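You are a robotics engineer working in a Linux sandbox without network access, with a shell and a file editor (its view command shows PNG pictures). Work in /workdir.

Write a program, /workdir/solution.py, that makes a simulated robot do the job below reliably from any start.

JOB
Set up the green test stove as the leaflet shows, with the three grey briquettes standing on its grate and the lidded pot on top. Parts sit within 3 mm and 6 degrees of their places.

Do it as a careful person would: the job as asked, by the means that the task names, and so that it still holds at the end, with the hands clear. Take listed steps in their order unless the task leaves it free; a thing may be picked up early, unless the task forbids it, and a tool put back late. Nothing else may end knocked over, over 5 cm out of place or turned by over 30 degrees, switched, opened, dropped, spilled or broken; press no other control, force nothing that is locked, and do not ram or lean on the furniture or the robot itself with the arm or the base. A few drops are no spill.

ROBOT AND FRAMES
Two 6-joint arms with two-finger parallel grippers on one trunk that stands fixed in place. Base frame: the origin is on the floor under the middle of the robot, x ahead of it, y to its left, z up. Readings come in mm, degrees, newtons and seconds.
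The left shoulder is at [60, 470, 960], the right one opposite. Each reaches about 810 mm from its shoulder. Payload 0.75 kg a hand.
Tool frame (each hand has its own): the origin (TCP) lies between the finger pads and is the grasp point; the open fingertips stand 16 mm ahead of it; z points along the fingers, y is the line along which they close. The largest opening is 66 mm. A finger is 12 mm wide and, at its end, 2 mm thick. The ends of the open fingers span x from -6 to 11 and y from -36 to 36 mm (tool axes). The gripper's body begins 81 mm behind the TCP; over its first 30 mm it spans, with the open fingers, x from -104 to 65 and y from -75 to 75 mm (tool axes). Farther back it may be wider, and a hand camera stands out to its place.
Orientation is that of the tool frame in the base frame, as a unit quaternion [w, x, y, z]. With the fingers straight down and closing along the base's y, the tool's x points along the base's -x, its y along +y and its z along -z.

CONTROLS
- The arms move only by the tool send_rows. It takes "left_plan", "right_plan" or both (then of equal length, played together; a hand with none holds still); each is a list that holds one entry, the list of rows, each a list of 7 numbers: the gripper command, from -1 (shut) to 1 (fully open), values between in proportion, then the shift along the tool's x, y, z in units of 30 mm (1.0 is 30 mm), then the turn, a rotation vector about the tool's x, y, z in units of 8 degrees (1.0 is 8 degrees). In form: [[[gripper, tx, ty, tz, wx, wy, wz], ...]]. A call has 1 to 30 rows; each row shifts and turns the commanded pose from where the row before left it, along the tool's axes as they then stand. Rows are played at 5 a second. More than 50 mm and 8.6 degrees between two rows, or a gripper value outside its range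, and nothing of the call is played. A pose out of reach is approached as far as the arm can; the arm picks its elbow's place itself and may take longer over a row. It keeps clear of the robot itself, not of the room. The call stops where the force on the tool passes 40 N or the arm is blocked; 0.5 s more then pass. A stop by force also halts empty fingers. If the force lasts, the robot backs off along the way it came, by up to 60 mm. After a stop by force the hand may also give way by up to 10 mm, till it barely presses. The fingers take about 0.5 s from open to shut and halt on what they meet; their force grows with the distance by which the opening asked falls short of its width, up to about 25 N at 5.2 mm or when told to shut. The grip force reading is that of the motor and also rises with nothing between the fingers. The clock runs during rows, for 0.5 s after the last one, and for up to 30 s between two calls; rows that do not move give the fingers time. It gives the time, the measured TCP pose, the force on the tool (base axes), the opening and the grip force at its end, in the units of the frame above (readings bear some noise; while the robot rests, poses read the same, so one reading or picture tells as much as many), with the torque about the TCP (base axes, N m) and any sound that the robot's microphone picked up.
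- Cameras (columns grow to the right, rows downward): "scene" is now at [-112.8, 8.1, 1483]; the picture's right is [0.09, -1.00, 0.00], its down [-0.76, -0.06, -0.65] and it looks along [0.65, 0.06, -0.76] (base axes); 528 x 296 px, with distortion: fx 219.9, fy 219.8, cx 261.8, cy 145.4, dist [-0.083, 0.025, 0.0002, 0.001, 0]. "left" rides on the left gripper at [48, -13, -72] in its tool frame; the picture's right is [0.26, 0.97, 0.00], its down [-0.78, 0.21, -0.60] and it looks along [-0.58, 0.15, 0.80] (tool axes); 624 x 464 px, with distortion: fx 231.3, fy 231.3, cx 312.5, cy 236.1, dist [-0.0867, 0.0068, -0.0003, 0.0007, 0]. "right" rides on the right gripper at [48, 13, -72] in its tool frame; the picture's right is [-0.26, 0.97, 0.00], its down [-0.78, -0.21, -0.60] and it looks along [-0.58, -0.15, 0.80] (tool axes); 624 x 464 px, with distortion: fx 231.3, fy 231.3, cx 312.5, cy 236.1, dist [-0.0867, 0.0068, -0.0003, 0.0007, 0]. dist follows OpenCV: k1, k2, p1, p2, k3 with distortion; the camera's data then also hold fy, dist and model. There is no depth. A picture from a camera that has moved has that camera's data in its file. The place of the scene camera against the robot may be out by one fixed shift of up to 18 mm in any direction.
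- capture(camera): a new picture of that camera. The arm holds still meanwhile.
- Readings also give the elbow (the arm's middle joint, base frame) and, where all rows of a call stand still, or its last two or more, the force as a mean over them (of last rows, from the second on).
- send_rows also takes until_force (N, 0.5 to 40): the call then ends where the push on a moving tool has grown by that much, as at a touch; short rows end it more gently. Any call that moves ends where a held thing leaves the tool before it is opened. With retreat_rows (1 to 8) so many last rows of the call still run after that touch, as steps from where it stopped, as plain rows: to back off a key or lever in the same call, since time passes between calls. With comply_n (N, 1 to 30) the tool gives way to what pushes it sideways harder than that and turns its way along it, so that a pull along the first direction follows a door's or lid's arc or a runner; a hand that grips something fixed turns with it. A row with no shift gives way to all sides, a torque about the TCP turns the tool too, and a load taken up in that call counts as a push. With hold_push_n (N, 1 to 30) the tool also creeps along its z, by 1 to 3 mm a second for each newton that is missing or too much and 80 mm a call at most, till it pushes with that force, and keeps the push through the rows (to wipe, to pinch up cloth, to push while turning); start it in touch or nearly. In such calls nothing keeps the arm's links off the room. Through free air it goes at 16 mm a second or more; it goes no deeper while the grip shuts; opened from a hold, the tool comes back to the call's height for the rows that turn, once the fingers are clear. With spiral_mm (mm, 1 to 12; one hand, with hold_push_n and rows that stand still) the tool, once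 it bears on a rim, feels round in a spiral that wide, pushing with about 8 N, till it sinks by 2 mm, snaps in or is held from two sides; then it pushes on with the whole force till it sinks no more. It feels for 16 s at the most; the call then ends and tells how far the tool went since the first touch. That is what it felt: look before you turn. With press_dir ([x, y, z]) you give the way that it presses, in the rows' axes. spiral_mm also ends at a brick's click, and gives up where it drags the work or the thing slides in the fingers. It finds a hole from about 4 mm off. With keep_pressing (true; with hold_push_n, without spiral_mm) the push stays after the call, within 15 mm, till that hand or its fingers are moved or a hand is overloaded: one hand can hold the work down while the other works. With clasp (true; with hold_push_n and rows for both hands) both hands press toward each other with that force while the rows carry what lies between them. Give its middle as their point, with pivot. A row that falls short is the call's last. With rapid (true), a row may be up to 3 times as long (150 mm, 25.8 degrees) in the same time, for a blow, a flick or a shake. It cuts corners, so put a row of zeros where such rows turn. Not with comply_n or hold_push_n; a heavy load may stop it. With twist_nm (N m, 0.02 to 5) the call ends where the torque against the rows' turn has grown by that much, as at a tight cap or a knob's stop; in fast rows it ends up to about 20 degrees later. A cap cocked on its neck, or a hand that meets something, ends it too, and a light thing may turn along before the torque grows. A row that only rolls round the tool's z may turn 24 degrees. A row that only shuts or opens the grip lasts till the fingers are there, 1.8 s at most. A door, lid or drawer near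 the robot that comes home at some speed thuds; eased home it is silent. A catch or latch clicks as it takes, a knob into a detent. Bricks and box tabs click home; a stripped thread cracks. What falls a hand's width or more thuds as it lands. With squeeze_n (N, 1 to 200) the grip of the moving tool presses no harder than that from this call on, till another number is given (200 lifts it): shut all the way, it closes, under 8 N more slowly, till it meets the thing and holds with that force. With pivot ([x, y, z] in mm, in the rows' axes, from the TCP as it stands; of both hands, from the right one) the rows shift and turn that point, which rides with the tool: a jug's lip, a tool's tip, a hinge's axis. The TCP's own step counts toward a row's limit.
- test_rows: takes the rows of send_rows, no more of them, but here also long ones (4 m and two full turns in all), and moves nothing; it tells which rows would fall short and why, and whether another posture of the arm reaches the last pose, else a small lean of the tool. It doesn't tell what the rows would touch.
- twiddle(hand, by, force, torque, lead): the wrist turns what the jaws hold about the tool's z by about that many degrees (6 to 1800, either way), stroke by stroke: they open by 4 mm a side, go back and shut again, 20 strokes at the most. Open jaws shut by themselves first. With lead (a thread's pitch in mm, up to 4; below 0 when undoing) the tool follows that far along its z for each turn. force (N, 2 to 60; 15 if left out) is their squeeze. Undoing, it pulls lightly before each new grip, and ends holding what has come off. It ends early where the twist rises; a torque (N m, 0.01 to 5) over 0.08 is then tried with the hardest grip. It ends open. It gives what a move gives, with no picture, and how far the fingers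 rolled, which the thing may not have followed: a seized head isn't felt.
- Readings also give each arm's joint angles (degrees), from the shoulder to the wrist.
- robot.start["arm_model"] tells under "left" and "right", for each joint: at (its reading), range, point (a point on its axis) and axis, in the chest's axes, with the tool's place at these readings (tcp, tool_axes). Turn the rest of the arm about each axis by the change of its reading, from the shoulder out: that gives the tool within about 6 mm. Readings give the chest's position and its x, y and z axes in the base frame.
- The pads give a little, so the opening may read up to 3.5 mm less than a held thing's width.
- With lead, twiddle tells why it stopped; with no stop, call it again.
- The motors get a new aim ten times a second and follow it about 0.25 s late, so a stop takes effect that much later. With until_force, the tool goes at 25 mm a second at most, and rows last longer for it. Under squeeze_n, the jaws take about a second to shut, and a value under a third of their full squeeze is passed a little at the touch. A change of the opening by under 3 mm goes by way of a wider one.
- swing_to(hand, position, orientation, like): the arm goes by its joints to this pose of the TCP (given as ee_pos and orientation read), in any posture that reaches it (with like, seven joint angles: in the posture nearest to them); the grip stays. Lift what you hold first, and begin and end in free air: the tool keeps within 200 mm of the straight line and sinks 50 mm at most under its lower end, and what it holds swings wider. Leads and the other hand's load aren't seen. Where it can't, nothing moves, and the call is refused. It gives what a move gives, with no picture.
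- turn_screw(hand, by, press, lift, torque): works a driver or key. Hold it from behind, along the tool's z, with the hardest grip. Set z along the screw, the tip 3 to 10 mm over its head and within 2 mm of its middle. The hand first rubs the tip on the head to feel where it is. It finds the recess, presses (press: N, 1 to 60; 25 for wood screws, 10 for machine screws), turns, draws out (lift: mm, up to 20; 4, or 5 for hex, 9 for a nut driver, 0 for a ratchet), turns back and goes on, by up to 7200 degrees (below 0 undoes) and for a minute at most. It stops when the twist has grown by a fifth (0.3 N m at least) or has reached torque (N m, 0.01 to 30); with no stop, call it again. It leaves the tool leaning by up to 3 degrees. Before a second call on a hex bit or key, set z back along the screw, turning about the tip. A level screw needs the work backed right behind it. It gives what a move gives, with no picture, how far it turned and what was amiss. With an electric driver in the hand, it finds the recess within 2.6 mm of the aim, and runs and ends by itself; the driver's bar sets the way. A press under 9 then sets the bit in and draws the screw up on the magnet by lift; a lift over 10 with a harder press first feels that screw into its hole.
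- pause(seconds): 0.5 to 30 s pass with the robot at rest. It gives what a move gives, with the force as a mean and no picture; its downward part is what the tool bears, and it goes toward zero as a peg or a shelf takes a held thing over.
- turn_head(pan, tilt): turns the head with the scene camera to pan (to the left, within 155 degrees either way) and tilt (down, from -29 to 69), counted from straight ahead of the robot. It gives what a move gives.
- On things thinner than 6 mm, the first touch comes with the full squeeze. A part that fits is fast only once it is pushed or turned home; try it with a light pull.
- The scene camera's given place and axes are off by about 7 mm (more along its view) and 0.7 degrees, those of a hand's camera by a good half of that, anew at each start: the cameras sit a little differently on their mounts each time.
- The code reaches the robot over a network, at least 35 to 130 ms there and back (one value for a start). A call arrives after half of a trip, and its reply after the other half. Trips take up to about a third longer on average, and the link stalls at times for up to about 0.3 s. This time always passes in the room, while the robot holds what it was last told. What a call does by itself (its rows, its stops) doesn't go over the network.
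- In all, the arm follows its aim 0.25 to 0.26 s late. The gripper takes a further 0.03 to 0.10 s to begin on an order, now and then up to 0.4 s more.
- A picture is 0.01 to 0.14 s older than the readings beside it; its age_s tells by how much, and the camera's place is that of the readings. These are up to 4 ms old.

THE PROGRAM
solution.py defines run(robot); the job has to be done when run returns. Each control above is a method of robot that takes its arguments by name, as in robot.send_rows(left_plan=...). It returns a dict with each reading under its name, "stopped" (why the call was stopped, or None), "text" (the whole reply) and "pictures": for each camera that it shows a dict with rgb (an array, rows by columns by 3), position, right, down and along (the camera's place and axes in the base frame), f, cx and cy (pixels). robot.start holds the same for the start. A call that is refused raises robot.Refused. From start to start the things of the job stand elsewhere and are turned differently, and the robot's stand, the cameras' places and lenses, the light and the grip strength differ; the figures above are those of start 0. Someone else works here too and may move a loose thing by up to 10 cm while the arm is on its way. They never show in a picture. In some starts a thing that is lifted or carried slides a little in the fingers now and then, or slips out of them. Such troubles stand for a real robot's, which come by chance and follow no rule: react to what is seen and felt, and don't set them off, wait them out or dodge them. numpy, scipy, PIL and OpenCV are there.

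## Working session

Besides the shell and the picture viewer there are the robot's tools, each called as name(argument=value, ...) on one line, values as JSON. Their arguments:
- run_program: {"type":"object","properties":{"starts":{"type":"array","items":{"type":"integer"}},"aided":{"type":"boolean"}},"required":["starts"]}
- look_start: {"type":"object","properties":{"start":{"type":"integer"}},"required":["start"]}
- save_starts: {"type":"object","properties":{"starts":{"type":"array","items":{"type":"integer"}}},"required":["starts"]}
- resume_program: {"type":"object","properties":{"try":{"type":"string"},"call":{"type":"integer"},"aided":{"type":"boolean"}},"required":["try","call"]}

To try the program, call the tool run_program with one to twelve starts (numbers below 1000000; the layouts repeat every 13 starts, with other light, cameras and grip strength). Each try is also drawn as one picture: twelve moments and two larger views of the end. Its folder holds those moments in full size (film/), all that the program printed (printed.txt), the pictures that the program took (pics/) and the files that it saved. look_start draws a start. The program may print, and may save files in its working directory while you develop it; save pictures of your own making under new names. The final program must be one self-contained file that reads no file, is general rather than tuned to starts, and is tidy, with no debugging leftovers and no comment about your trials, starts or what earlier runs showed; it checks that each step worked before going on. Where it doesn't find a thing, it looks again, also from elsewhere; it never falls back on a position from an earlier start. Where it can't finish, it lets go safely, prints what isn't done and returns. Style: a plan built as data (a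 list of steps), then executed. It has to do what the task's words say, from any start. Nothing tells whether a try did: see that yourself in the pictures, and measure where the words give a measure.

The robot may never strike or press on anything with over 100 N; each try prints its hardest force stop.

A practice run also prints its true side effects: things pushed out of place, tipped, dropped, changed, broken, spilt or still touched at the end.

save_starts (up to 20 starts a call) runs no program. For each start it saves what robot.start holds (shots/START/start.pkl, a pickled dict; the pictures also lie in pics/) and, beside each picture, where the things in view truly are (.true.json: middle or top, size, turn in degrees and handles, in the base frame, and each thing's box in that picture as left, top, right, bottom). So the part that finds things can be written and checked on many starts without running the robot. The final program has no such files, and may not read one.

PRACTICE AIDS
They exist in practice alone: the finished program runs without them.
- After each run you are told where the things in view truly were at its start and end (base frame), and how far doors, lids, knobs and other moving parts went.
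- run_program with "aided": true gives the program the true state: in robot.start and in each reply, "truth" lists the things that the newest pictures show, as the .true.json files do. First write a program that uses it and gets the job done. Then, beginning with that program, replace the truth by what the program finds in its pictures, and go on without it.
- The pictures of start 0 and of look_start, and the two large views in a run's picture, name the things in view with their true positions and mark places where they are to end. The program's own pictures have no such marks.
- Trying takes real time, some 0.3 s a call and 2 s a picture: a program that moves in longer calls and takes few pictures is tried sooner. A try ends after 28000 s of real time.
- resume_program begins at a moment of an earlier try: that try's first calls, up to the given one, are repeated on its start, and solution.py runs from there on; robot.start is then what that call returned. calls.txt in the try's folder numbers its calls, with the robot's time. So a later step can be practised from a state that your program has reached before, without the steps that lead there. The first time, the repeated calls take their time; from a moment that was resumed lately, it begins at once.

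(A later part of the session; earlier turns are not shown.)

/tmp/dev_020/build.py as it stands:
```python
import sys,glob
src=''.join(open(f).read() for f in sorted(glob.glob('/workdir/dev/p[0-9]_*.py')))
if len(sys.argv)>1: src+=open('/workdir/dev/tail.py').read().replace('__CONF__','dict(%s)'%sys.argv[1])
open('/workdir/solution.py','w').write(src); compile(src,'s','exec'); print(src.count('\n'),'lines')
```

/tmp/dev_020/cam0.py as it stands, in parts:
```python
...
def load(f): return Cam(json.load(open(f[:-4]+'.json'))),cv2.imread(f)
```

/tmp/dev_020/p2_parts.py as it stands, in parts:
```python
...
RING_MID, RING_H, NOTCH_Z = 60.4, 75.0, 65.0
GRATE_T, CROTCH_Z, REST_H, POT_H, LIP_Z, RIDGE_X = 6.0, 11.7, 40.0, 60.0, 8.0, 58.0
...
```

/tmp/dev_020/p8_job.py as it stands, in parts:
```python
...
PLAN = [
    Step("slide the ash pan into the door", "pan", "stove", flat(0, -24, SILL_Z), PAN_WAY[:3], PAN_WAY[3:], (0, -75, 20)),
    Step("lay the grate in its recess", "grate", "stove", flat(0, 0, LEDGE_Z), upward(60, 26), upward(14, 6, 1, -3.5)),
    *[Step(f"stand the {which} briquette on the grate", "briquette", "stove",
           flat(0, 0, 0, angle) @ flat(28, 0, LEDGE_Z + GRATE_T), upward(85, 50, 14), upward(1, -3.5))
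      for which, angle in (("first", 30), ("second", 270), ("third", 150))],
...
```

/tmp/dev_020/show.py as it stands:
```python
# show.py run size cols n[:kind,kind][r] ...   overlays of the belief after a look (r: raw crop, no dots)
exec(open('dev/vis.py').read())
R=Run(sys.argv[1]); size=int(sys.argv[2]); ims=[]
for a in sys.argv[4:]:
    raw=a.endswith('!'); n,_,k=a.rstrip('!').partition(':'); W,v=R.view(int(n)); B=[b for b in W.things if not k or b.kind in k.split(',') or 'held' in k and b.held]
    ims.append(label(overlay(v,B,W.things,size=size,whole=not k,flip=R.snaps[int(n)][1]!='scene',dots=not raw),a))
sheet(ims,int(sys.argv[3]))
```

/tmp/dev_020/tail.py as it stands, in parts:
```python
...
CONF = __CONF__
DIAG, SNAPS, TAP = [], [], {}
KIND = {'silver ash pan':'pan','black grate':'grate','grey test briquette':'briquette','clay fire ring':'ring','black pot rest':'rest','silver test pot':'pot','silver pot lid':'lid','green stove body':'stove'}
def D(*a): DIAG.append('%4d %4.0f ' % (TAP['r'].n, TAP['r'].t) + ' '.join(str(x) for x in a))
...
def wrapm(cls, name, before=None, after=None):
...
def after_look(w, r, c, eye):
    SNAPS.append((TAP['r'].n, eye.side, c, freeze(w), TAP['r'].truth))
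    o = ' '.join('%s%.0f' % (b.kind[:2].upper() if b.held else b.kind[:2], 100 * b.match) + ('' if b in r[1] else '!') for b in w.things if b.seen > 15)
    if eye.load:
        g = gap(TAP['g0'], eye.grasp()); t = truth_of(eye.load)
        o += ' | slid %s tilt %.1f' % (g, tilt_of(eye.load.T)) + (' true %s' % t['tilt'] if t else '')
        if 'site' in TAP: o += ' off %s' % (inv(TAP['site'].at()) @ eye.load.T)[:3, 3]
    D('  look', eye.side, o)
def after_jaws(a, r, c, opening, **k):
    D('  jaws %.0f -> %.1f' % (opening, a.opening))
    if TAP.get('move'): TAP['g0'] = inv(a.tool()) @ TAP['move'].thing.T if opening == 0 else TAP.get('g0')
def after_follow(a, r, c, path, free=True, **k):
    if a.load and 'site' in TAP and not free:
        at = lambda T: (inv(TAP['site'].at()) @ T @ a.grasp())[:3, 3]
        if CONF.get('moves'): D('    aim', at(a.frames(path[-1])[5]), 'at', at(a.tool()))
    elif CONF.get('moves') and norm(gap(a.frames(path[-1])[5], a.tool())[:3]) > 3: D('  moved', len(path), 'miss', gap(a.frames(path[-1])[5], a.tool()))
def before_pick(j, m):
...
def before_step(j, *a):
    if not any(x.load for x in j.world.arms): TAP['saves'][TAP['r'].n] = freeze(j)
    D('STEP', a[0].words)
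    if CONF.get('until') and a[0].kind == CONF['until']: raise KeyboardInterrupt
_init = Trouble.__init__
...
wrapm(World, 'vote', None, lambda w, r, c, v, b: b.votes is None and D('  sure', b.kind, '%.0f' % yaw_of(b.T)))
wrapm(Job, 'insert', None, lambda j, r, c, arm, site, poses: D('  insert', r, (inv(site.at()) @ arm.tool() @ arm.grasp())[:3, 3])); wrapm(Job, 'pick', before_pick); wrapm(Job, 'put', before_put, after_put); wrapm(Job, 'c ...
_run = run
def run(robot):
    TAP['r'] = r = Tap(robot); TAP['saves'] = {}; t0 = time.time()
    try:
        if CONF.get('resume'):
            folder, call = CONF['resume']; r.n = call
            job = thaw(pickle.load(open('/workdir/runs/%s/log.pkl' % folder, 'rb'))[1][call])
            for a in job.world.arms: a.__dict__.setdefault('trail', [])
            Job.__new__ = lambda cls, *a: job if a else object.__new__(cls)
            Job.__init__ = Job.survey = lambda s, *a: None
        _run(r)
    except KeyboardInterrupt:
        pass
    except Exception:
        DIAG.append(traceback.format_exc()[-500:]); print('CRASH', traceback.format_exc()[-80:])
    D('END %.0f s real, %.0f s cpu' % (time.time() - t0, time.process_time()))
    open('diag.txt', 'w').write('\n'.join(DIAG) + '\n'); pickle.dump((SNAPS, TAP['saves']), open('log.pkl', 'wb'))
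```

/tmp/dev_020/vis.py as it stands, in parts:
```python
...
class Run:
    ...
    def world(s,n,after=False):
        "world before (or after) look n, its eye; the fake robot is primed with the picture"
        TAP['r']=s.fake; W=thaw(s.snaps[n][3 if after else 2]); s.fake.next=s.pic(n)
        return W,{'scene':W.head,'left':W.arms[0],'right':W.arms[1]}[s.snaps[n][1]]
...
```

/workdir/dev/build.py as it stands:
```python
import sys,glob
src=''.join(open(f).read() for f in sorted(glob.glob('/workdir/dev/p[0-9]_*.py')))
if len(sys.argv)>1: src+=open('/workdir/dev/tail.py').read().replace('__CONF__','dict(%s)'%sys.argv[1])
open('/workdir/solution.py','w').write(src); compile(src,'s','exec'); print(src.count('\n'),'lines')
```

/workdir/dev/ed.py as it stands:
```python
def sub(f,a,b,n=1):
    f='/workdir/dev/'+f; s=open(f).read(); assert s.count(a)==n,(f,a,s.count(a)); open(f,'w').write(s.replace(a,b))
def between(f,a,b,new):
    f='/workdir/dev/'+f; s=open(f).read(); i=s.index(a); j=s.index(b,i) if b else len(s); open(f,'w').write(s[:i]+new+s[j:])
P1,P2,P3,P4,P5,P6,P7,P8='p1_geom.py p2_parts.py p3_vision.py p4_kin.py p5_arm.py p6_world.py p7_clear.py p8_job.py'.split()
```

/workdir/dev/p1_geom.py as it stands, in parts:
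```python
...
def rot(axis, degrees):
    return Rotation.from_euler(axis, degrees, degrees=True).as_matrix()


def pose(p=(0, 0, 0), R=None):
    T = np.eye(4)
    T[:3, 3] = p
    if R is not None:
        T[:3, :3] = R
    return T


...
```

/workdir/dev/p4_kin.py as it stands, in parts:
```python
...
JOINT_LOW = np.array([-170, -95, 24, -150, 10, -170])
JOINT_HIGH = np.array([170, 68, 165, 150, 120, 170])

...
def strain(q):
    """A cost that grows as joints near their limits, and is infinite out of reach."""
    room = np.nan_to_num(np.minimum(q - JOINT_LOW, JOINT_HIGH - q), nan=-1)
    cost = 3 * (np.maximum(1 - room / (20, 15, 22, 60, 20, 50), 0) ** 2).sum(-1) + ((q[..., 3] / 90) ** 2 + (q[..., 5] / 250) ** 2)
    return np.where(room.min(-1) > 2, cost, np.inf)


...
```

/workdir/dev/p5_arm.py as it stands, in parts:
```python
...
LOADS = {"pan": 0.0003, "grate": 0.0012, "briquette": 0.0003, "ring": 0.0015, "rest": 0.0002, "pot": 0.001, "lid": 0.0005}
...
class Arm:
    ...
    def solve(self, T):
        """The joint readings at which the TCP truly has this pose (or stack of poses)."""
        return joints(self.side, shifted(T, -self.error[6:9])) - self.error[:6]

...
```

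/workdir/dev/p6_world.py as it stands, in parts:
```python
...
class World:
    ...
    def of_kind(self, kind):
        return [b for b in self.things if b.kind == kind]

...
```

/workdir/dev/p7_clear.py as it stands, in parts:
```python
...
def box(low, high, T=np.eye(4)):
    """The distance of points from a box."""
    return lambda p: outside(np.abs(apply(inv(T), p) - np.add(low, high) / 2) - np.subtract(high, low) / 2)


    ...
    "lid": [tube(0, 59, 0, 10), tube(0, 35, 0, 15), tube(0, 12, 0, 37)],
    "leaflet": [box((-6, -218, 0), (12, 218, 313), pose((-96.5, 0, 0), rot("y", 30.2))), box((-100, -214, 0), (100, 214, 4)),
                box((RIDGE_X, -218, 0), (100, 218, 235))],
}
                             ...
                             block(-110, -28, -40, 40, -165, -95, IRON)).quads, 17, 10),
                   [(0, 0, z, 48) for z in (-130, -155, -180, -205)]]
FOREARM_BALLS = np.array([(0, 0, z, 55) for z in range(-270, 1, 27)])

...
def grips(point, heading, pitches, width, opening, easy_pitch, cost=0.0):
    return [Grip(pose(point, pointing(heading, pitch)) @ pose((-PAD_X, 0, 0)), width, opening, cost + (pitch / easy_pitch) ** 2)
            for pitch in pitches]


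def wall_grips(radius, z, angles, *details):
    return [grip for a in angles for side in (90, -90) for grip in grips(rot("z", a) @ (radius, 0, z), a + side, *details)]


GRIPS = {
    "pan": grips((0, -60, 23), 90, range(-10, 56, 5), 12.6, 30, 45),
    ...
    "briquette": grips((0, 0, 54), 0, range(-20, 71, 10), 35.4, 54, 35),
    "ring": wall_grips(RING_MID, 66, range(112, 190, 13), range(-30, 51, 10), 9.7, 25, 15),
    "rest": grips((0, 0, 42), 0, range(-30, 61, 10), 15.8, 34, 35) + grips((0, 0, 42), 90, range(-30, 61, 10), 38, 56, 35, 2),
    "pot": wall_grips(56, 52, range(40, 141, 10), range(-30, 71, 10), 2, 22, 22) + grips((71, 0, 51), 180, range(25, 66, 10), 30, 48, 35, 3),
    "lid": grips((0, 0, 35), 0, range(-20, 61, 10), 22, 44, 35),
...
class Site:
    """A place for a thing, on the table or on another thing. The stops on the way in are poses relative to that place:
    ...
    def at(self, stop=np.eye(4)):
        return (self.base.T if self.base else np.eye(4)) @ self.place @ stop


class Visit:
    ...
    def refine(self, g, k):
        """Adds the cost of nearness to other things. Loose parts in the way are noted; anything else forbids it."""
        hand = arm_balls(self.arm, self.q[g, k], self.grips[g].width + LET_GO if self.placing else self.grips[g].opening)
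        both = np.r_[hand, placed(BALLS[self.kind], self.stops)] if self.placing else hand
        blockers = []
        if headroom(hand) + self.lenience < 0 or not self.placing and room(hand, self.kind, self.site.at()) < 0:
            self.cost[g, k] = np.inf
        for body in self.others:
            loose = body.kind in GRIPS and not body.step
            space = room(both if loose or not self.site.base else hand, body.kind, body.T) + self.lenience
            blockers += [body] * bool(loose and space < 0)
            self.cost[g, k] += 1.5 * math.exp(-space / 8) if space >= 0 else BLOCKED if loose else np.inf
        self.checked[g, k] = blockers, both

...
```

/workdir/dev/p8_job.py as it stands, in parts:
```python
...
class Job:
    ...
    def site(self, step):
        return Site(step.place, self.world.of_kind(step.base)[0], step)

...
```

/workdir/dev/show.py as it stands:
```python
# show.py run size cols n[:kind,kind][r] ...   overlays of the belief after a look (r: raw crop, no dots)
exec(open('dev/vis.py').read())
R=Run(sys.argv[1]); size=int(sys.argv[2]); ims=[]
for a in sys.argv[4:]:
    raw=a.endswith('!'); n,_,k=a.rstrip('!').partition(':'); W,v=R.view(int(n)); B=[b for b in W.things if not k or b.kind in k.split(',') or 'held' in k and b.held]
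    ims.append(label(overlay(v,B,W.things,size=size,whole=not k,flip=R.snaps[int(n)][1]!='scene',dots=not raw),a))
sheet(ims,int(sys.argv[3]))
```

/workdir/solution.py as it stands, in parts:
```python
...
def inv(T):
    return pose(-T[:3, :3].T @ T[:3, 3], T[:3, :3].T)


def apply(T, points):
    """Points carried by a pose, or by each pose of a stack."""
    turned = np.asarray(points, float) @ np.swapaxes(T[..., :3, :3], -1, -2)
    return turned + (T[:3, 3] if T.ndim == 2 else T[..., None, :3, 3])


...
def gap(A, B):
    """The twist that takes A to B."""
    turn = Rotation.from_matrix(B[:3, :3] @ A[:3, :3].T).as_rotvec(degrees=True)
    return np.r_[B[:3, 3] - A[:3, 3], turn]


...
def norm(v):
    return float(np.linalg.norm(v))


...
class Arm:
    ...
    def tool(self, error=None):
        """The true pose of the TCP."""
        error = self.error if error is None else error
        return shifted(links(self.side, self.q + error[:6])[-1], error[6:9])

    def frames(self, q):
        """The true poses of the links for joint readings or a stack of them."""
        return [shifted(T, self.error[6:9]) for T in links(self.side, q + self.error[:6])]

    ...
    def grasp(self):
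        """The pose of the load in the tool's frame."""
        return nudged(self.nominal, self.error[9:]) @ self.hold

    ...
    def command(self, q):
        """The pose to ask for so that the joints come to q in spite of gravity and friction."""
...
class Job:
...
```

```bash
cd /workdir && python3 - <<'E'
exec(open('/workdir/dev/ed.py').read())
between(P7,"def wall_grips(","GRIPS = {",'''def wall_grips(radius, rim, angles, *details):
    """Pinches of a round wall. The farther the fingers lean, the less deep they may reach, as their roots would meet the rim."""
    depths = {-30: 12, -20: 14, -10: 15, 0: 15, 10: 15, 20: 15, 30: 14, 35: 13, 40: 11, 45: 9, 50: 7, 55: 5, 60: 2}
    return [grip._replace(T=grip.T @ pose((0, 0, -6))) for pitch, depth in depths.items() for a in angles for side in (90, -90)
            for grip in grips(rot("z", a) @ (radius, 0, rim - depth), a + side, [pitch], *details)]


''')
sub(P7,"wall_grips(RING_MID, 66, range(112, 190, 13), range(-30, 51, 10), 9.7, 25, 15)","wall_grips(RING_MID, RING_H, range(112, 190, 13), 9.7, 25, 15)")
sub(P7,"wall_grips(56, 52, range(40, 141, 10), range(-30, 71, 10), 2, 22, 22)","wall_grips(56, POT_H, range(35, 146, 5), 2, 25, 22)")
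sub(P7,"(0, 0, z, 55) for z","(0, 0, z, 48) for z")
sub(P7,"box((-6, -218, 0), (12, 218, 313)","box((-6, -214, 0), (12, 214, 313)")
sub(P7,"box((RIDGE_X, -218, 0), (100, 218, 235))","box((RIDGE_X, -214, 0), (100, 214, 235))")
sub(P7,"1.5 * math.exp(-space / 8) if space >= 0","(4 if body.kind == \"leaflet\" else 1.5) * math.exp(-space / 8) if space >= 0")
sub(P4,"JOINT_HIGH = np.array([170, 68,","JOINT_HIGH = np.array([170, 71.3,")
sub(P4,"room / (20, 15, 22,","room / (20, 18, 22,")
E
(OMP_NUM_THREADS=1 python3 dev/t5.py 0 1 2 3 4 5 6 > /tmp/o1 &  OMP_NUM_THREADS=1 python3 dev/t5.py 7 8 9 10 11 12 > /tmp/o2; wait; cat /tmp/o1 /tmp/o2)
```

```text
0  br:R0/0>(275,25) pa:R0/8>(310,-90) pa:R20/2 gr:L20/1 br:R40/4 br:R30/2 br:L10/1 ri:R35/7 re:L10/2 re:L20/3 re:L30/4e po:L35/4 li:R50/3 7s
1  br:R0/0>(275,20) pa:R20/3 gr:L20/1 br:R40/4 br:R30/2 br:L10/1 ri:R35/7 re:L0/2 re:L0/2 re:L20/2 po:L10/1 li:R50/3 4s
2  br:R0/0>(275,-295) re:R0/0>(280,5) pa:R20/4 gr:L10/1 br:R40/4 br:R30/3 br:R0/7>(285,-70) br:L10/1 ri:L20/5 re:L0/2 re:L20/3 re:L20/3 po:L20/2 li:R50/3 11s
3  re:R0/0>(290,-110) pa:R20/4 gr:L20/1 br:R40/3 br:R30/2 br:R0/7>(230,-35) br:L10/1 ri:L20/4 re:L20/3e re:L10/2 re:L10/3 po:L0/1 li:R40/2 7s
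4  pa:R20/3 gr:L20/1 br:R40/3 br:R30/2 br:R0/7>(330,-75) br:L20/1 ri:R30/7 re:L20/3e re:L10/2 re:L0/10>(330,15) re:L40/4 po:L55/10 li:R50/3 7s
5  br:R0/1>(405,-60) pa:R10/8>(305,0) pa:R20/2 gr:L20/1 br:R40/4 br:R30/2 br:L20/2 ri:R35/7 re:L10/2 re:L0/1 re:L30/3 po:L0/2 li:R50/3 5s
6  pa:R5/8>(255,0) pa:R20/2 gr:L20/1 br:R50/5 br:R40/3 br:R0/7>(230,-35) br:L10/1 ri:L0/1 re:L10/2 re:L10/2 re:L0/1 po:L0/0 li:R50/4 4s
7  br:R0/0>(280,35) pa:R20/3 gr:L20/1 br:R40/4 br:R30/2 br:L10/1 ri:R35/7 re:L0/1 re:L0/3 re:L20/3 po:L30/3 li:R50/3 4s
8  br:R0/0>(440,-260) br:R0/1>(425,-75) re:L0/0>(335,70) pa:R30/8 gr:L20/1 br:L30/3 br:R50/5 br:R0/7>(335,-5) br:L10/1 ri:L30/6 re:L10/2 re:L10/2 re:L20/2 po:L35/4 li:R40/9>(370,0) li:L10/0 13s
9  re:R0/1>(280,0) pa:R20/4 gr:L20/1 br:R40/4 br:R30/3 br:R0/7>(315,-65) br:L10/1 ri:R35/7 re:L0/1 re:L10/2 re:L20/4 po:L25/4e li:R50/3 6s
10  br:R0/1>(275,-195) pa:R20/4 gr:L10/1 br:R40/4 br:R30/2 br:L40/3 ri:R35/7 re:L0/2 re:L10/4e re:L20/2 po:L30/3 li:R50/3 5s
11  pa:R20/4 gr:L10/1 br:R30/2 br:R20/1 br:R30/6 ri:R10/2 re:L10/2 re:L0/1 re:L20/2 po:L35/3 li:R30/1 1s
12  pa:R20/4 gr:L20/1 br:R50/5 br:R40/3 br:R0/7>(335,-5) br:L10/1 ri:R0/7>(375,-30) ri:L0/1 re:L10/3e re:L0/1 re:L30/3 po:L30/11>(380,-75) po:L10/1 li:R60/5 7s
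```

```bash
cd /workdir && python3 - <<'E'
exec(open('/workdir/dev/ed.py').read())
T='tail.py'
sub(T,"""    D('STEP', a[0].words)
""","""    D('STEP', a[0].words) if TAP.get('step') is not a[0] else D('  again')
    TAP['step'] = a[0]
""")
sub(T,"wrapm(Job, 'carry_out', before_step)","wrapm(Job, 'recover', before_step); wrapm(Job, 'regain', lambda j, b: D('REGAIN', b.kind, b.T[:3, 3])); wrapm(World, 'forget', lambda w, b: D('FORGET', b.kind, b.T[:3, 3], '%.2f' % b.match, b.seen))")
sub(T,"""    if eye.load:
        g = gap""","""    known = TAP.setdefault('known', [])
    for t in TAP['r'].truth:
        held = any(a.load and a.load.kind == KIND.get(t['name']) and norm(a.load.T[:3, 3] - t['centre']) < 70 for a in w.arms)
        if not held and not any(n == t['name'] and norm(np.subtract(p, t['centre'])) < 2.5 for n, p in known):
            if any(n == t['name'] for n, p in known) and not any(b.kind == KIND.get(t['name']) and norm((apply(b.T, (0, 0, t['size'][2] / 2)) - t['centre'])) < 16 and t['tilt'] < 3 for b in w.things if b.kind != 'stove') and TAP['r'].t > 45: D('TRUTH', t['name'], t['centre'], t['yaw'], 'tilt', t['tilt'])
            known.append((t['name'], t['centre']))
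    if eye.load:
        g = gap""")
sub(T,"('' if b in r[1] else '!')","('' if b in r[1] or b.held and not b.lost else '!')")
sub(T,"""    if TAP.get('move'): TAP['g0'] = inv(a.tool()) @ TAP['move'].thing.T if opening == 0 else TAP.get('g0')
""","""wrapm(Job, 'lift', lambda j, a: TAP.update(g0=a.grasp()))
""")
sub(T,"""    elif CONF.get('moves') and norm""","""    elif a.load and free and 'site' not in TAP:
        p = a.command(a.q); LOADS[a.load.kind] += 1e-4; s = gap(a.command(a.q), p)[2]; LOADS[a.load.kind] -= 1e-4
        D('  weight', a.load.kind, '%.1f' % (1e4 * LOADS[a.load.kind] + gap(a.frames(path[-1])[5], a.tool())[2] / s))
    elif CONF.get('moves') and norm""")
sub(T,"Job.__init__ = Job.survey = lambda s, *a: None","Job.__init__ = Job.survey = lambda s, *a: None")
sub(T,"""            for a in job.world.arms: a.__dict__.setdefault('trail', [])
""","")
E
sed -i 's/^def after_jaws/def after_jaws/' dev/tail.py && python3 dev/build.py "moves=1" && python3 -m pyflakes solution.py 2>/dev/null | head
```

```text
1791 lines
```

run_program(starts=[4,8,11], aided=true)

```text
start 4: the program ran to its end; ended at 653 s after 373 calls; force stops 6, the hardest at 40 N; side effects: none; picture: runs/021_start4/film.png
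truly, at the start (base frame, mm): silver ash pan middle [384.0, -299.0, 764.0], turned 178.0 degrees; black grate middle [533.0, 225.0, 774.0], turned -94.0 degrees; grey test briquette middle [472.0, -263.0, 783.0], turned -77.0 degrees; grey test briquette middle [575.0, -261.0, 783.0], turned -83.0 degrees; grey test briquette middle [539.0, -326.0, 783.0], turned -106.0 degrees; clay fire ring middle [533.0, -157.0, 787.0], turned 88.0 degrees; black pot rest middle [352.0, 7.0, 770.0], turned 97.0 degrees; black pot rest middle [359.0, 170.0, 770.0], turned -53.0 degrees; black pot rest middle [418.0, 193.0, 770.0], turned 55.0 degrees; silver test pot middle [741.0, 145.0, 780.0], turned -39.0 degrees; silver pot lid middle [688.0, -268.0, 768.0], turned -173.0 degrees; green stove body middle [500.0, 50.0, 785.0], turned -45.0 degrees; pink serving spoon middle [697.0, -13.0, 757.0], turned 166.0 degrees
truly, at the end (base frame, mm): silver ash pan middle [401.0, -57.0, 764.0], turned -91.0 degrees; black grate middle [533.0, 225.0, 774.0], turned -94.0 degrees; grey test briquette middle [472.0, -263.0, 783.0], turned -77.0 degrees; grey test briquette middle [575.0, -261.0, 783.0], turned -83.0 degrees; grey test briquette middle [539.0, -326.0, 783.0], turned -106.0 degrees; clay fire ring middle [533.0, -157.0, 787.0], turned 88.0 degrees; black pot rest middle [352.0, 7.0, 770.0], turned 97.0 degrees; black pot rest middle [359.0, 170.0, 770.0], turned -53.0 degrees; black pot rest middle [418.0, 193.0, 770.0], turned 55.0 degrees; silver test pot middle [741.0, 145.0, 780.0], turned -39.0 degrees; silver pot lid middle [688.0, -268.0, 768.0], turned -173.0 degrees; stove leaflet middle [474.0, 515.0, 883.0], turned -90.0 degrees
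slide the ash pan into the door: the right arm stopped in row 5 (right hand): the force on the tool passed its limit at 40 N (the readings are from after the stop); the commanded pose is now the measured one
slide the ash pan into the door: the pan does not go in
slide the ash pan into the door: the pan does not go in
slide the ash pan into the door: the right arm stopped in row 5 (right hand): the force on the tool passed its limit at 40 N (the readings are from after the stop); the commanded pose is now the measured one
slide the ash pan into the door: the right arm stopped in row 5 (right hand): the force on the tool passed its limit at 40 N (the readings are from after the stop); the commanded pose is now the measured one
slide the ash pan into the door: the right arm stopped in row 13 (right hand): the force on the tool passed its limit at 40 N (the readings are from after the stop); the commanded pose is now the measured one
slide the ash pan into the door: the pan does not go in
slide the ash pan into the door: the right arm stopped in row 4 (right hand): the force on the tool passed its limit at 40 N (the readings are from after the stop); the commanded pose is now the measured one
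slide the ash pan into the door: the pan does not go in
slide the ash pan into the door: the right arm stopped in row 5 (right hand): the force on the tool passed its limit at 40 N (the readings are from after the stop); the commanded pose is now the measured one
could not slide the ash pan into the door
not done: slide the ash pan into the door
not done: lay the grate in its recess
not done: stand the first briquette on the grate
not done: stand the second briquette on the grate
not done: stand the third briquette on the grate
not done: set the fire ring on the keys
not done: set the first pot rest in its notch
not done: set the second pot rest in its notch
not done: set the third pot rest in its notch
not done: set the pot on the rests
not done: put the lid on the pot

start 8: the program ran to its end; ended at 419 s after 251 calls; force stops 8, the hardest at 40 N; side effects: st pan is still touched; picture: runs/021_start8/film.png
truly, at the start (base frame, mm): silver ash pan middle [391.0, -185.0, 764.0], turned -68.0 degrees; black grate middle [551.0, 325.0, 774.0], turned -100.0 degrees; grey test briquette middle [343.0, -73.0, 783.0], turned -93.0 degrees; grey test briquette middle [413.0, -45.0, 783.0], turned 172.0 degrees; grey test briquette middle [521.0, -171.0, 783.0], turned 77.0 degrees; clay fire ring middle [516.0, -43.0, 787.0], turned -93.0 degrees; black pot rest middle [356.0, 50.0, 770.0], turned -16.0 degrees; black pot rest middle [344.0, 165.0, 770.0], turned 14.0 degrees; black pot rest middle [395.0, 287.0, 770.0], turned -165.0 degrees; silver test pot middle [738.0, 248.0, 780.0], turned 173.0 degrees; silver pot lid middle [660.0, -93.0, 768.0], turned -91.0 degrees; green stove body middle [500.0, 150.0, 785.0], turned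 -45.0 degrees; pink serving spoon middle [697.0, 87.0, 757.0], turned 166.0 degrees
truly, at the end (base frame, mm): silver ash pan middle [464.0, 112.0, 775.0], turned -45.0 degrees; black grate middle [551.0, 325.0, 774.0], turned -100.0 degrees; grey test briquette middle [393.0, -102.0, 783.0], turned -74.0 degrees; grey test briquette middle [457.0, -227.0, 783.0], turned 172.0 degrees; grey test briquette middle [521.0, -171.0, 783.0], turned 77.0 degrees; clay fire ring middle [516.0, -43.0, 787.0], turned -93.0 degrees; black pot rest middle [336.0, 71.0, 770.0], turned 28.0 degrees; black pot rest middle [344.0, 165.0, 770.0], turned 14.0 degrees; black pot rest middle [395.0, 287.0, 770.0], turned -165.0 degrees; silver test pot middle [738.0, 248.0, 780.0], turned 173.0 degrees; silver pot lid middle [660.0, -93.0, 768.0], turned -91.0 degrees; green stove body middle [500.0, 150.0, 785.0], turned -45.0 degrees; pink serving spoon middle [697.0, 87.0, 757.0], turned 166.0 degrees; stove leaflet middle [487.0, 612.0, 883.0], turned -90.0 degrees
slide the ash pan into the door: the right arm stopped in row 5 (right hand): the force on the tool passed its limit at 40 N (the readings are from after the stop); the commanded pose is now the measured one
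slide the ash pan into the door: the pan does not go in
slide the ash pan into the door: the right arm stopped in row 5 (right hand): the force on the tool passed its limit at 40 N (the readings are from after the stop); the commanded pose is now the measured one
slide the ash pan into the door: the right arm stopped in row 6 (right hand): the force on the tool passed its limit at 40 N (the readings are from after the stop); the commanded pose is now the measured one
slide the ash pan into the door: the right arm stopped in row 4 (right hand): the force on the tool passed its limit at 40 N (the readings are from after the stop); the commanded pose is now the measured one
slide the ash pan into the door: the right arm stopped in row 5 (right hand): the force on the tool passed its limit at 40 N (the readings are from after the stop); the commanded pose is now the measured one
slide the ash pan into the door: the right arm stopped in row 7 (right hand): the force on the tool passed its limit at 40 N (the readings are from after the stop); the commanded pose is now the measured one
slide the ash pan into the door: the right arm stopped in row 3 (right hand): the force on the tool passed its limit at 40 N (the readings are from after the stop); the commanded pose is now the measured one
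could not slide the ash pan into the door
the right arm stopped in row 4 (right hand): the force on the tool passed its limit at 40 N (the readings are from after the stop); the commanded pose is now the measured one
not done: slide the ash pan into the door
not done: lay the grate in its recess
not done: stand the first briquette on the grate
not done: stand the second briquette on the grate
not done: stand the third briquette on the grate
not done: set the fire ring on the keys
not done: set the first pot rest in its notch
not done: set the second pot rest in its notch
not done: set the third pot rest in its notch
not done: set the pot on the rests
not done: put the lid on the pot

start 11: the program ran to its end; ended at 864 s after 503 calls; force stops 0; side effects: none; picture: runs/021_start11/film.png
truly, at the start (base frame, mm): silver ash pan middle [303.0, -267.0, 764.0], turned 4.0 degrees; black grate middle [391.0, 222.0, 774.0], turned -90.0 degrees; grey test briquette middle [458.0, -261.0, 783.0], turned 104.0 degrees; grey test briquette middle [470.0, -340.0, 783.0], turned -136.0 degrees; grey test briquette middle [387.0, -332.0, 783.0], turned 173.0 degrees; clay fire ring middle [423.0, -149.0, 787.0], turned -90.0 degrees; black pot rest middle [287.0, 217.0, 770.0], turned 18.0 degrees; black pot rest middle [258.0, 142.0, 770.0], turned -92.0 degrees; black pot rest middle [246.0, 76.0, 770.0], turned -82.0 degrees; silver test pot middle [660.0, 148.0, 780.0], turned -6.0 degrees; silver pot lid middle [595.0, -146.0, 768.0], turned -99.0 degrees; green stove body middle [400.0, 50.0, 785.0], turned -45.0 degrees; pink serving spoon middle [597.0, -12.0, 757.0], turned 166.0 degrees
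truly, at the end (base frame, mm): silver ash pan middle [381.0, 34.0, 770.0], turned -45.0 degrees; black grate middle [401.0, 49.0, 824.0], turned -120.0 degrees; grey test briquette middle [393.0, 79.0, 839.0], turned 104.0 degrees; grey test briquette middle [382.0, 31.0, 839.0], turned -136.0 degrees; clay fire ring middle [400.0, 50.0, 849.0], turned -44.0 degrees; black pot rest middle [415.0, -7.0, 885.0], turned -74.0 degrees; black pot rest middle [342.0, 65.0, 885.0], turned -16.0 degrees; silver test pot middle [400.0, 50.0, 935.0], turned -46.0 degrees; silver pot lid middle [400.0, 51.0, 976.0], turned -55.0 degrees; stove leaflet middle [370.0, 514.0, 883.0], turned -89.0 degrees
stand the third briquette on the grate: the briquette does not go in
set the second pot rest in its notch: the pot is not where it was
set the second pot rest in its notch: the rest does not go in
```

```bash
cd /workdir; grep -v "  look" runs/021_start11/diag.txt | grep -v "jaws" | awk '/aim/{if(!p)next} {print} /STEP set the second/{p=1} /STEP set the third/{p=0} /STEP set the pot/{p=1} /STEP lay/{p=1} /STEP stand the f/{p=0} /STEP stand the th/{p=1} /STEP set the fire/{p=0}' | cut -c1-130; echo; sed -n 1,45p runs/021_start4/diag.txt | cut -c1-150
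```

```text
   7   19   found st(404,60,-40) le(377,525,1) ri(426,-140,78) pa(306,-255,4) li(600,-134,-0) po(672,162,175) gr(396,235,0) br(459
  12   50   sure stove -45
  12   50 STEP slide the ash pan into the door
  13   55 PICK pan [ 302.3 -255.8  749.9] right pitch 20 w 13 cost 4.2 to goal
  15   59   sure ring 30
  26   78   weight pan 6.3
  44  111   insert True [-1.4  0.7  0.6]
  48  116   sure pot 175
  48  116 PUT pan [1.3 0.4 0.4] true [2.2 1.  0. ] tilt 0
  48  116 STEP lay the grate in its recess
  48  116 PICK grate [388.4 231.9 750.1] left pitch 10 w 12 cost 1.0 to goal
  62  146   weight grate 10.3
  66  154   moved 5 miss [ 1.  -0.2  3.4 -0.3 -0.4  0.1]
  73  162     aim [-0. -2. 22.] at [ 0.1 -2.8 21.5]
  74  164     aim [-0.  -1.5 16. ] at [-0.4 -1.5 14.1]
  75  165     aim [-0.  4. 14.] at [ 0.2  2.3 15.9]
  76  168     aim [-0.   3.5  8. ] at [0.1 2.4 6.7]
  77  170     aim [-0.  2.  2.] at [0.1 2.7 0.5]
  78  171     aim [-0.   0.5 -3. ] at [ 0.6  2.1 -0.2]
  79  171   insert True [1.3 0.6 1.1]
  83  176 PUT grate [0.7 0.4 0.1] true [ 1.4 -0.5  0. ] tilt 0
  83  176 STEP stand the first briquette on the grate
  83  176 PICK briquette [ 465.5 -333.1  750. ] right pitch 30 w 35 cost 2.0 to goal
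  90  194 TRUTH charcoal briquette [794.0, -544.0, 872.0] 85.0 tilt 0
  98  206   weight briquette 2.0
 113  229   insert True [1.2 0.4 1.6]
 120  238   insert True [0.6 0.6 0.3]
 124  242 PUT briquette [0.9 0.  0. ] true [ 2.  -0.5  0. ] tilt 0
 124  242 STEP stand the second briquette on the grate
 124  242 PICK briquette [ 385.7 -325.2  750. ] right pitch 10 w 35 cost 1.1 to goal
 135  261   weight briquette 5.2
 143  276   moved 1 miss [-0.5 -1.1 -3.5 -0.3  0.  -0. ]
 149  282   insert True [-0.8  0.3  0.3]
 153  288 PUT briquette [1.  0.1 0.1] true [ 2.  -0.5  0. ] tilt 0
 153  288 STEP stand the third briquette on the grate
 153  288 PICK briquette [ 455.5 -253.2  750. ] right pitch 30 w 35 cost 5.0 to goal
 164  307   weight briquette 1.2
 166  314   moved 23 miss [-0.9  0.1  3.2  0.1 -0.1  0.2]
 175  325     aim [-0.  0.  2.] at [0.5 1.1 0.7]
 176  327     aim [ 0.   0.  -1.5] at [ 1.3 -0.9  0.6]
 177  327   insert True [ 2.  -1.2  0.5]
 178  329     aim [-0.1  0.  14.3] at [ 0.6 -1.3 18.7]
 181  333   moved 1 miss [-1.1 -1.2 -3.3 -0.2  0.2  0. ]
 182  334   moved 1 miss [ 1.4  1.   5.2  0.3 -0.2  0. ]
 183  336   moved 2 miss [-0.5 -0.6 -3.3 -0.1  0.2 -0.1]
 185  339     aim [-0.  0.  2.] at [0.3 0.3 3. ]
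 186  340     aim [ 0.   0.  -1.5] at [-0.1  0.1 -0.1]
 187  340   insert True [ 1.1  0.1 -0.1]
 188  343     aim [-0.3 -1.  13.3] at [-0.2 -1.  14.5]
 190  345   moved 1 miss [ 0.7  0.4  4.4  0.3 -0.2  0. ]
 194  351     aim [ 0. -0.  2.] at [0.7 0.8 2.7]
 195  352     aim [-0.   0.  -1.5] at [ 0.8  0.2 -0.2]
 196  352   insert True [ 1.7 -0.2 -0.1]
 197  355     aim [-0.6  1.4 11.5] at [ 0.5 -0.1 16.4]
 201  360     aim [-0. -0.  2.] at [ 0.3  0.3 -0. ]
 202  362     aim [-0.   0.  -1.5] at [ 0.8 -0.5 -0.1]
 203  362   insert True [ 1.9 -0.7 -0.2]
 204  365     aim [ 0.1 -0.4 14.4] at [ 0.9 -1.5 16.3]
 204  365 TROUBLE the briquette does not go in
 204  365   again
 205  367     aim [-0.4  0.6 87.7] at [-0.9  0.7 89.1]
 206  369   moved 2 miss [-0.1  0.4  7.1  0.6 -0.3  0.4]
 212  376   moved 1 miss [-0.5 -1.3 -3.2 -0.2  0.2 -0.2]
 214  378   moved 1 miss [-0.6 -0.3 -3.5 -0.3  0.2 -0. ]
 216  382     aim [-0.  0.  2.] at [-0.3  0.3  2.5]
 217  383     aim [-0.  -0.  -1.5] at [ 0.7  0.  -0.1]
 218  383   insert True [ 1.4 -0.3  0. ]
 219  386     aim [ 0.3 -0.1 16. ] at [-0.3 -1.5 18. ]
 220  388   moved 2 miss [-1.3 -1.  -4.6 -0.4  0.4  0.2]
 221  389   moved 2 miss [ 1.4  0.4  4.4  0.1 -0.4 -0.1]
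 224  393   moved 1 miss [ 0.5  0.9  4.8  0.3 -0.2  0. ]
 225  395   moved 2 miss [-1.  -0.9 -4.9 -0.3  0.3  0.1]
 227  398     aim [-0.  0.  2.] at [0.1 0.2 2.9]
 228  400     aim [-0.   0.  -1.5] at [-0.1  0.3  0.3]
 229  400   insert True [0.8 0.1 0.4]
 233  405 PUT briquette [0.6 0.  0. ] true [ 2.  -0.5  0. ] tilt 0
 233  405 STEP set the fire ring on the keys
 233  405 PICK ring [ 421.3 -141.4  750.5] right pitch 10 w 10 cost 1.9 to goal
 246  426   weight ring 9.5
 258  445   insert True [0.4 0.4 0.6]
 262  450 PUT ring [0.5 0.2 0.2] true [ 0.  -0.5  0. ] tilt 0
 262  450 STEP set the first pot rest in its notch
 262  450 PICK rest [243.2  84.7 749.3] left pitch 10 w 16 cost 2.0 to goal
 264  460   moved 31 miss [ 2.1 -3.7  1.9 -0.1  0.4 -0.3]
 278  484   weight rest 7.9
 293  510   insert True [-1.  -0.5 -0.3]
 297  514 PUT rest [ 0.8 -0.3  1.4] true [ 0.8 -0.3  0. ] tilt 0
 297  514 STEP set the second pot rest in its notch
 297  514 PICK rest [256.  151.3 749.5] left pitch 0 w 16 cost 1.4 to goal
 301  524 FORGET pot [661.4 156.8 749.8] 0.24 41
 301  524 TROUBLE the pot is not where it was
 301  524   again
 306  535   found po(661,159,-5) missing []
 306  535 PICK rest [256.  151.2 749.5] left pitch 0 w 16 cost 1.4 to goal
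 319  559   weight rest 7.3
 325  571     aim [-0.  -4.5 15.2] at [-0.4 -4.3 15.3]
 326  572     aim [ 0.  -4.5  8.7] at [-0.6 -4.5 10.1]
 327  574     aim [-0.   2.   7.2] at [-1.7 -0.9  8.5]
 328  577     aim [0.  0.9 1.5] at [-1.9  2.2  7.9]
 328  577   insert False [-1.9  2.2  7.9]
 329  580     aim [-0.4 -4.2 28.6] at [-0.4 -3.6 27.8]
 334  586     aim [-0.  -4.5 15.2] at [-0.8 -4.5 16. ]
 335  588     aim [-0.  -4.5  8.7] at [ 0.3 -3.3  8.6]
 336  590     aim [0.  2.  7.2] at [-0.9  2.3 11.8]
 336  590   insert False [-0.9  2.3 11.8]
 337  592     aim [ 0.  -4.2 28. ] at [ 0.4 -3.4 29.4]
 340  596     aim [-0.  -4.5 15.2] at [-0.6 -3.5 17.8]
 341  598     aim [ 0.  -4.5  8.7] at [-0.9 -3.9 10.9]
 342  599     aim [0.  2.  7.2] at [-0.9  2.5 11.3]
 342  599   insert False [-0.9  2.5 11.3]
 343  602     aim [ 0.1 -4.1 29. ] at [ 0.8 -3.5 28.9]
 346  606     aim [-0.  -4.5 15.2] at [-0.2 -4.5 15.9]
 347  608     aim [-0.  -4.5  8.7] at [ 0.1 -4.5  9.8]
 348  610     aim [0.  2.  7.2] at [-1.9 -1.7  9.2]
 349  612     aim [0.  0.9 1.5] at [-2.1  1.6  8.1]
 349  612   insert False [-2.1  1.6  8.1]
 350  615     aim [-0.4 -4.4 29.1] at [-1.  -4.5 28.8]
 350  615 TROUBLE the rest does not go in
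 350  615   again
 351  617     aim [-1.7 -1.5 58.4] at [-2.  -1.4 56.9]
 359  628     aim [ 0.  -4.5 15.2] at [-0.6 -3.8 16.3]
 360  630     aim [-0.  -4.5  8.7] at [-0.3 -4.6  9.2]
 361  631     aim [-0.   2.   7.2] at [-1.9 -0.9 10. ]
 362  634     aim [0.  0.9 1.5] at [-1.9  2.4  8.3]
 362  634   insert False [-1.9  2.4  8.3]
 363  637     aim [ 0.2 -4.5 28.7] at [-0.1 -4.2 29.3]
 366  642     aim [ 0.  -4.5 15.2] at [-0.3 -4.  16.3]
 367  643     aim [ 0.  -4.5  8.7] at [-0.5 -4.3  9.1]
 368  645     aim [0.  2.  7.2] at [-1.6 -1.7  8.7]
 369  647     aim [0.  0.9 1.5] at [-1.  -0.2  0.6]
 370  649     aim [ 0.   0.  -3.5] at [-0.7  1.  -2. ]
 371  649   insert True [-0.9  1.2 -1.8]
 375  655 PUT rest [ 1.3 -0.1  0.9] true [ 0.7 -0.3  2. ] tilt 0
 375  655 STEP set the third pot rest in its notch
 375  655 PICK rest [285.3 226.4 749.7] left pitch 20 w 16 cost 2.2 to goal
 386  675   weight rest 6.8
 400  701   insert False [1.1 3.  7.4]
 407  710   moved 1 miss [ 0.1  0.8 -3.   0.2  0.  -0. ]
 413  720   insert True [ 0.3  0.1 -1.6]
 416  726   moved 5 miss [-0.2  0.2  3.9 -0.4 -0.3 -0.1]
 417  726 PUT rest [ 1.4 -0.5  0.3] true [ 2.  -0.3  0. ] tilt 0
 417  726 STEP set the pot on the rests
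 421  734   sure pot -8
 421  734 TRUTH charcoal lump [939.0, 159.0, 753.0] 90.0 tilt 0
 421  734 PICK pot [659.7 155.5 750.4] left pitch 35 w 2 cost 3.5 to goal
 431  745 TRUTH silver test pot [659.0, 146.0, 783.0] -7.0 tilt 3
 432  749   weight pot -3.1
 440  762     aim [ 0. -0.  2.] at [-0.2 -0.3  2.6]
 441  764     aim [ 0. -0. -2.] at [ 0.8 -0.1 -1.3]
 442  764   insert True [2.6 0.6 0.7]
 443  767     aim [ 1.6  0.7 13.7] at [ 1.4  1.8 16.5]
 447  773     aim [ 0. -0.  2.] at [0.1 0.6 1.3]
 448  775     aim [ 0. -0. -2.] at [ 1.3 -0.2 -1.3]
 449  775   insert True [ 2.3  0.3 -0.2]
 450  778     aim [ 0.7 -0.1 12.6] at [ 0.1 -0.3 15.1]
 456  786     aim [-0. -0.  2.] at [ 0.6 -0.3  1. ]
 457  787     aim [-0. -0. -2.] at [ 1.7 -0.  -1.2]
 458  787   insert True [ 2.5 -0.1 -0.6]
 459  790     aim [ 0.3  0.6 13.2] at [ 0.2  1.1 16. ]
 465  798     aim [-0. -0.  2.] at [0.9 0.4 1.3]
 466  800     aim [-0. -0. -2.] at [ 1.3  0.6 -0.7]
 467  800   insert True [ 1.4  0.4 -0.2]
 470  805   moved 5 miss [-0.4 -0.1 -4.1  0.3  0.1 -0. ]
 471  805 PUT pot [1.  0.  1.6] true [ 0.  -0.8  1. ] tilt 0
 471  805 STEP put the lid on the pot
 471  805 PICK lid [ 593.5 -139.   749.7] right pitch 30 w 22 cost 1.1 to goal
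 473  814   moved 28 miss [ 0.8  1.1 -3.3 -0.   0.6  0.2]
 487  836   weight lid -0.5
 489  841   moved 19 miss [-1.3  0.3  5.5  0.4 -0.3  0.1]
 494  847     aim [-0. -0.  8.] at [ 0.4 -0.2  8.2]
 495  849     aim [0. 0. 1.] at [0.2 0.2 0.4]
 496  850     aim [-0.  0. -2.] at [-0.3  1.3 -0.5]
 497  850   insert True [-0.6  1.   0.8]
 501  855 PUT lid [0.6 0.3 0.1] true [1. 1. 0.] tilt 0
 503  864   moved 30 miss [ 0.8 -3.3  1.8  0.1  0.5 -0. ]
 503  864 END 1377 s real, 101 s cpu

   7   18   look scene 
   7   18   found st(489,63,-45) le(461,531,1) ri(525,-144,88) pa(375,-289,178) li(680,-255,-0) po(730,160,142) gr(521,240,-0) br(562,-246,-0) br(530,
   9   36   look left st93 le78 gr91 re90 re91 re86
  12   50   sure stove -45
  12   50   look right st86 ri88 pa85 li99 br96 br95 br93 re82
  12   50 STEP slide the ash pan into the door
  13   55 PICK pan [ 379.2 -290.2  750. ] right pitch 20 w 13 cost 3.0 to goal
  15   59   sure pot 140
  15   59   look right st87 ri80 po85 gr96 re84 re86
  19   70   jaws 30 -> 30.0
  20   70   look right pa72 br81 br85 br84
  22   73   look right pa75 br58 br73 br78
  26   79   jaws 0 -> 13.3
  27   79   look right pa78 br70 br69
  28   83   weight pan 6.6
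  29   83   look right ri74 PA73 br80 br84 br80 | slid [-0. -0.  0. -0.  0. -0.] tilt 0.3 true 0
  31   93   moved 31 miss [ 0.1  2.1  2.5  0.1 -0.1  0.1]
  32   93   look right st86 ri90 PA92 li88 br65 br48 re84 | slid [ 2.7  0.8  4.1 -0.4  5.1 -0.5] tilt 4.8 true 5 off [   3.8 -130.8   77.7]
  34   97   look right st84 ri83 PA90 br64 re85 | slid [ 2.7  0.8  4.  -0.4  5.  -0.5] tilt 0.3 true 0 off [   7.5 -129.9   34.6]
  37  101   look right st85 ri78 PA92 br64 | slid [ 2.7  0.8  4.  -0.4  5.  -0.5] tilt 0.4 true 0 off [   8.  -127.6    3.1]
  39  104     aim [   6.2 -117.3    3.3] at [   8.1 -119.     3.6]
  40  106     aim [   6.2 -110.8    3.3] at [   5.8 -112.     3.5]
  41  108     aim [  13.2 -110.3    3.3] at [  11.1 -110.6    3.8]
  42  109     aim [  11.5 -103.5    3.3] at [   9.6 -104.6    3. ]
  43  111     aim [  7.  -96.8   3. ] at [  6.  -97.9   3.1]
  44  114     aim [  1.2 -80.    2.5] at [  1.1 -81.1   3.5]
  45  117     aim [ -0. -45.   2.] at [ -1.6 -45.2   3.2]
  46  120     aim [-0. -4.  1.] at [ 0.  -3.4  2.8]
  47  122 STOPPED stopped in row 5 (right hand): the force on the tool passed its limit at 40 N (the readings are from after the stop); the commanded 
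  47  122 TROUBLE the right arm stopped in row 5 (right hand): the force on the tool passed its limit at 40 N (the readings are from after the stop); 
  47  122   again
  50  131     aim [   3.7 -131.1   77.4] at [   4.9 -131.7   78.1]
  52  132   look right ri76 PA89 li77 br64 br62 re85 | slid [ 3.5  1.1  5.4 -0.6  6.7 -0.6] tilt 1.5 true 1 off [   6.5 -131.2   79.5]
  54  136   look right st87 ri80 PA90 br78 re72 | slid [ 3.5  1.1  5.4 -0.6  6.7 -0.6] tilt 0.1 true 0 off [   6.9 -130.5   35.3]
  56  138   sure ring 48
  56  138   look right st95 ri88 PA94 br64 | slid [ 3.5  1.1  5.4 -0.6  6.7 -0.6] tilt 0.1 true 0 off [   5.5 -129.3    2.3]
  61  145     aim [   6.2 -117.3    3.3] at [   7.  -121.2   -0.7]
  61  145   insert False [   7.  -121.2   -0.7]
  62  147     aim [   6.1 -128.     3.6] at [   5.9 -126.6    4.5]
  63  147   look right st97 ri81 PA94 br68 | slid [ 3.5  1.1  5.4 -0.6  6.7 -0.6] tilt 0.4 true 0 off [   5.6 -126.4    4.3]
  66  151     aim [   6.2 -117.3    3.3] at [   6.5 -121.2    0.3]
  66  151   insert False [   6.5 -121.2    0.3]
  67  153     aim [   5.6 -128.1    3.5] at [   4.  -127.1    3.6]
  68  153   look right st100 ri74 PA93 br72 | slid [ 3.5  1.1  5.4 -0.6  6.6 -0.6] tilt 0.1 true 0 off [   4.5 -126.8    3.1]
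  70  156     aim [   6.2 -117.3    3.3] at [   6.8 -120.8    0.6]
```

```bash
cd /workdir && cat > /tmp/a.py <<'E'
exec(open('dev/vis.py').read())
for r in ('021_start4','021_start8','021_start11'):
    R=Run(r); 
    for n in sorted(R.snaps):
        W,e=R.world(n,True)
        if e.load and e.load.kind=='pan' and n<130 and e.load.T[2,3]<765: 
            S=W.of_kind('stove')[0]; site=Site(PLAN[0].place,S,PLAN[0]); print(r,n,e.q.round(0),e.error[:6].round(1),e.solve(site.at()@inv(e.grasp())).round(0)); break
R=Run('021_start11'); print([t for t in R.snaps[297][4] if 'rest' in t['name'] or 'ring' in t['name']]); print([n for n in R.snaps if 255<n<420])
E
OMP_NUM_THREADS=1 python3 /tmp/a.py; grep -A9 -B4 STOPPED runs/021_start8/diag.txt | cut -c1-120 | head -40; OMP_NUM_THREADS=1 python3 dev/show.py 021_start11 620 2 262:ring! 324:ring! 375:ring! 375:ring,rest && echo ok
```

```text
021_start4 37 [ 48.  29. 111.   7.  17.  -8.] [ 0.8  0.1 -0.  -0.5 -2.9 -1.3] [51. 48. 73. -4. 37. 11.]
021_start8 123 [57. 38. 94. -7. 20.  9.] [ 0.5  0.3  0.2 -1.4 -1.2  3.6] [57. 64. 42. -8. 46. 14.]
021_start11 33 [ 64.  23. 121. -14.  15.  22.] [ 0.5 -0.   0.3 -1.2  1.8  2.9] [ 62.  39.  91. -14.  27.  26.]
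[{'name': 'clay fire ring', 'centre': [400.0, 51.0, 849.0], 'size': [131.0, 129.0, 75.0], 'yaw': -45.0, 'tilt': 0, 'foot_top_z': [812.0, 887.0]}, {'name': 'black pot rest', 'centre': [287.0, 217.0, 770.0], 'size': [38.0, 16.0, 40.0], 'yaw': 18.0, 'tilt': 0, 'foot_top_z': [750.0, 790.0]}, {'name': 'black pot rest', 'centre': [258.0, 142.0, 770.0], 'size': [38.0, 16.0, 40.0], 'yaw': -92.0, 'tilt': 0, 'foot_top_z': [750.0, 790.0]}, {'name': 'black pot rest', 'centre': [443.0, 93.0, 885.0], 'size': [38.0, 16.0, 40.0], 'yaw': -135.0, 'tilt': 0, 'foot_top_z': [865.0, 905.0]}]
[258, 262, 269, 271, 277, 279, 282, 284, 293, 297, 301, 306, 311, 313, 318, 320, 322, 324, 330, 338, 344, 353, 355, 364, 371, 375, 379, 381, 385, 387, 390, 392, 403, 413, 417]
 131  242     aim [  7.  -96.8   3. ] at [  6.  -96.4   3.1]
 132  244     aim [  1.2 -80.    2.5] at [  0.3 -79.2   2.1]
 133  247     aim [ -0. -45.   2.] at [  0.  -44.4   2.1]
 134  251     aim [-0. -4.  1.] at [ 0.3 -4.2  2.5]
 135  252 STOPPED stopped in row 5 (right hand): the force on the tool passed its limit at 40 N (the readings are from a
 135  252 TROUBLE the right arm stopped in row 5 (right hand): the force on the tool passed its limit at 40 N (the readi
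 135  252   again
 138  260     aim [   5.6 -130.2   81.1] at [   5.  -128.9   80.5]
 140  262   look right ri93 PA75 li89 br74 br61 re90 re85 re85 | slid [-1.4  0.6 -1.2 -0.2 -1.4 -0.6] tilt 1.2 true 1 of
 142  265   look right st84 ri87 PA82 li84 br77 re80 re80 | slid [-1.4  0.6 -1.2 -0.2 -1.4 -0.6] tilt 0.2 true 1 off [  
 144  267   look right st95 ri82 PA75 br77 re87 | slid [-1.4  0.6 -1.2 -0.2 -1.4 -0.6] tilt 0.3 true 1 off [   7.9 -126.
 149  274     aim [   6.2 -117.3    3.3] at [   6.  -120.7   -0.2]
 150  276     aim [   6.2 -110.8    3.3] at [   4.9 -120.5   -6.6]
 150  276   insert False [   4.9 -120.5   -6.6]
--
 235  394     aim [  7.  -96.8   3. ] at [  6.7 -97.4   3.1]
 236  397     aim [  1.2 -80.    2.5] at [  0.8 -79.7   2.3]
 237  400     aim [  0. -45.   2.] at [  0.8 -43.8   4.1]
 238  403     aim [ 0. -4.  1.] at [ 1.  -1.8  3.3]
 239  405 STOPPED stopped in row 5 (right hand): the force on the tool passed its limit at 40 N (the readings are from a
 239  405 TROUBLE the right arm stopped in row 5 (right hand): the force on the tool passed its limit at 40 N (the readi
 239  405   again
 241  407 STOPPED stopped in row 6 (right hand): the force on the tool passed its limit at 40 N (the readings are from a
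 241  407 TROUBLE the right arm stopped in row 6 (right hand): the force on the tool passed its limit at 40 N (the readi
 241  407   again
 243  409 STOPPED stopped in row 4 (right hand): the force on the tool passed its limit at 40 N (the readings are from a
 243  409 TROUBLE the right arm stopped in row 4 (right hand): the force on the tool passed its limit at 40 N (the readi
 243  409   again
 245  412 STOPPED stopped in row 5 (right hand): the force on the tool passed its limit at 40 N (the readings are from a
 245  412 TROUBLE the right arm stopped in row 5 (right hand): the force on the tool passed its limit at 40 N (the readi
 245  412   again
 247  414 STOPPED stopped in row 7 (right hand): the force on the tool passed its limit at 40 N (the readings are from a
 247  414 TROUBLE the right arm stopped in row 7 (right hand): the force on the tool passed its limit at 40 N (the readi
 247  414   again
 249  416 STOPPED stopped in row 3 (right hand): the force on the tool passed its limit at 40 N (the readings are from a
 249  416 TROUBLE the right arm stopped in row 3 (right hand): the force on the tool passed its limit at 40 N (the readi
 249  416 TROUBLE could not slide the ash pan into the door
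 251  418 STOPPED stopped in row 4 (right hand): the force on the tool passed its limit at 40 N (the readings are from a
 251  418 TROUBLE the right arm stopped in row 4 (right hand): the force on the tool passed its limit at 40 N (the readi
 251  418 END 564 s real, 48 s cpu
ok
```

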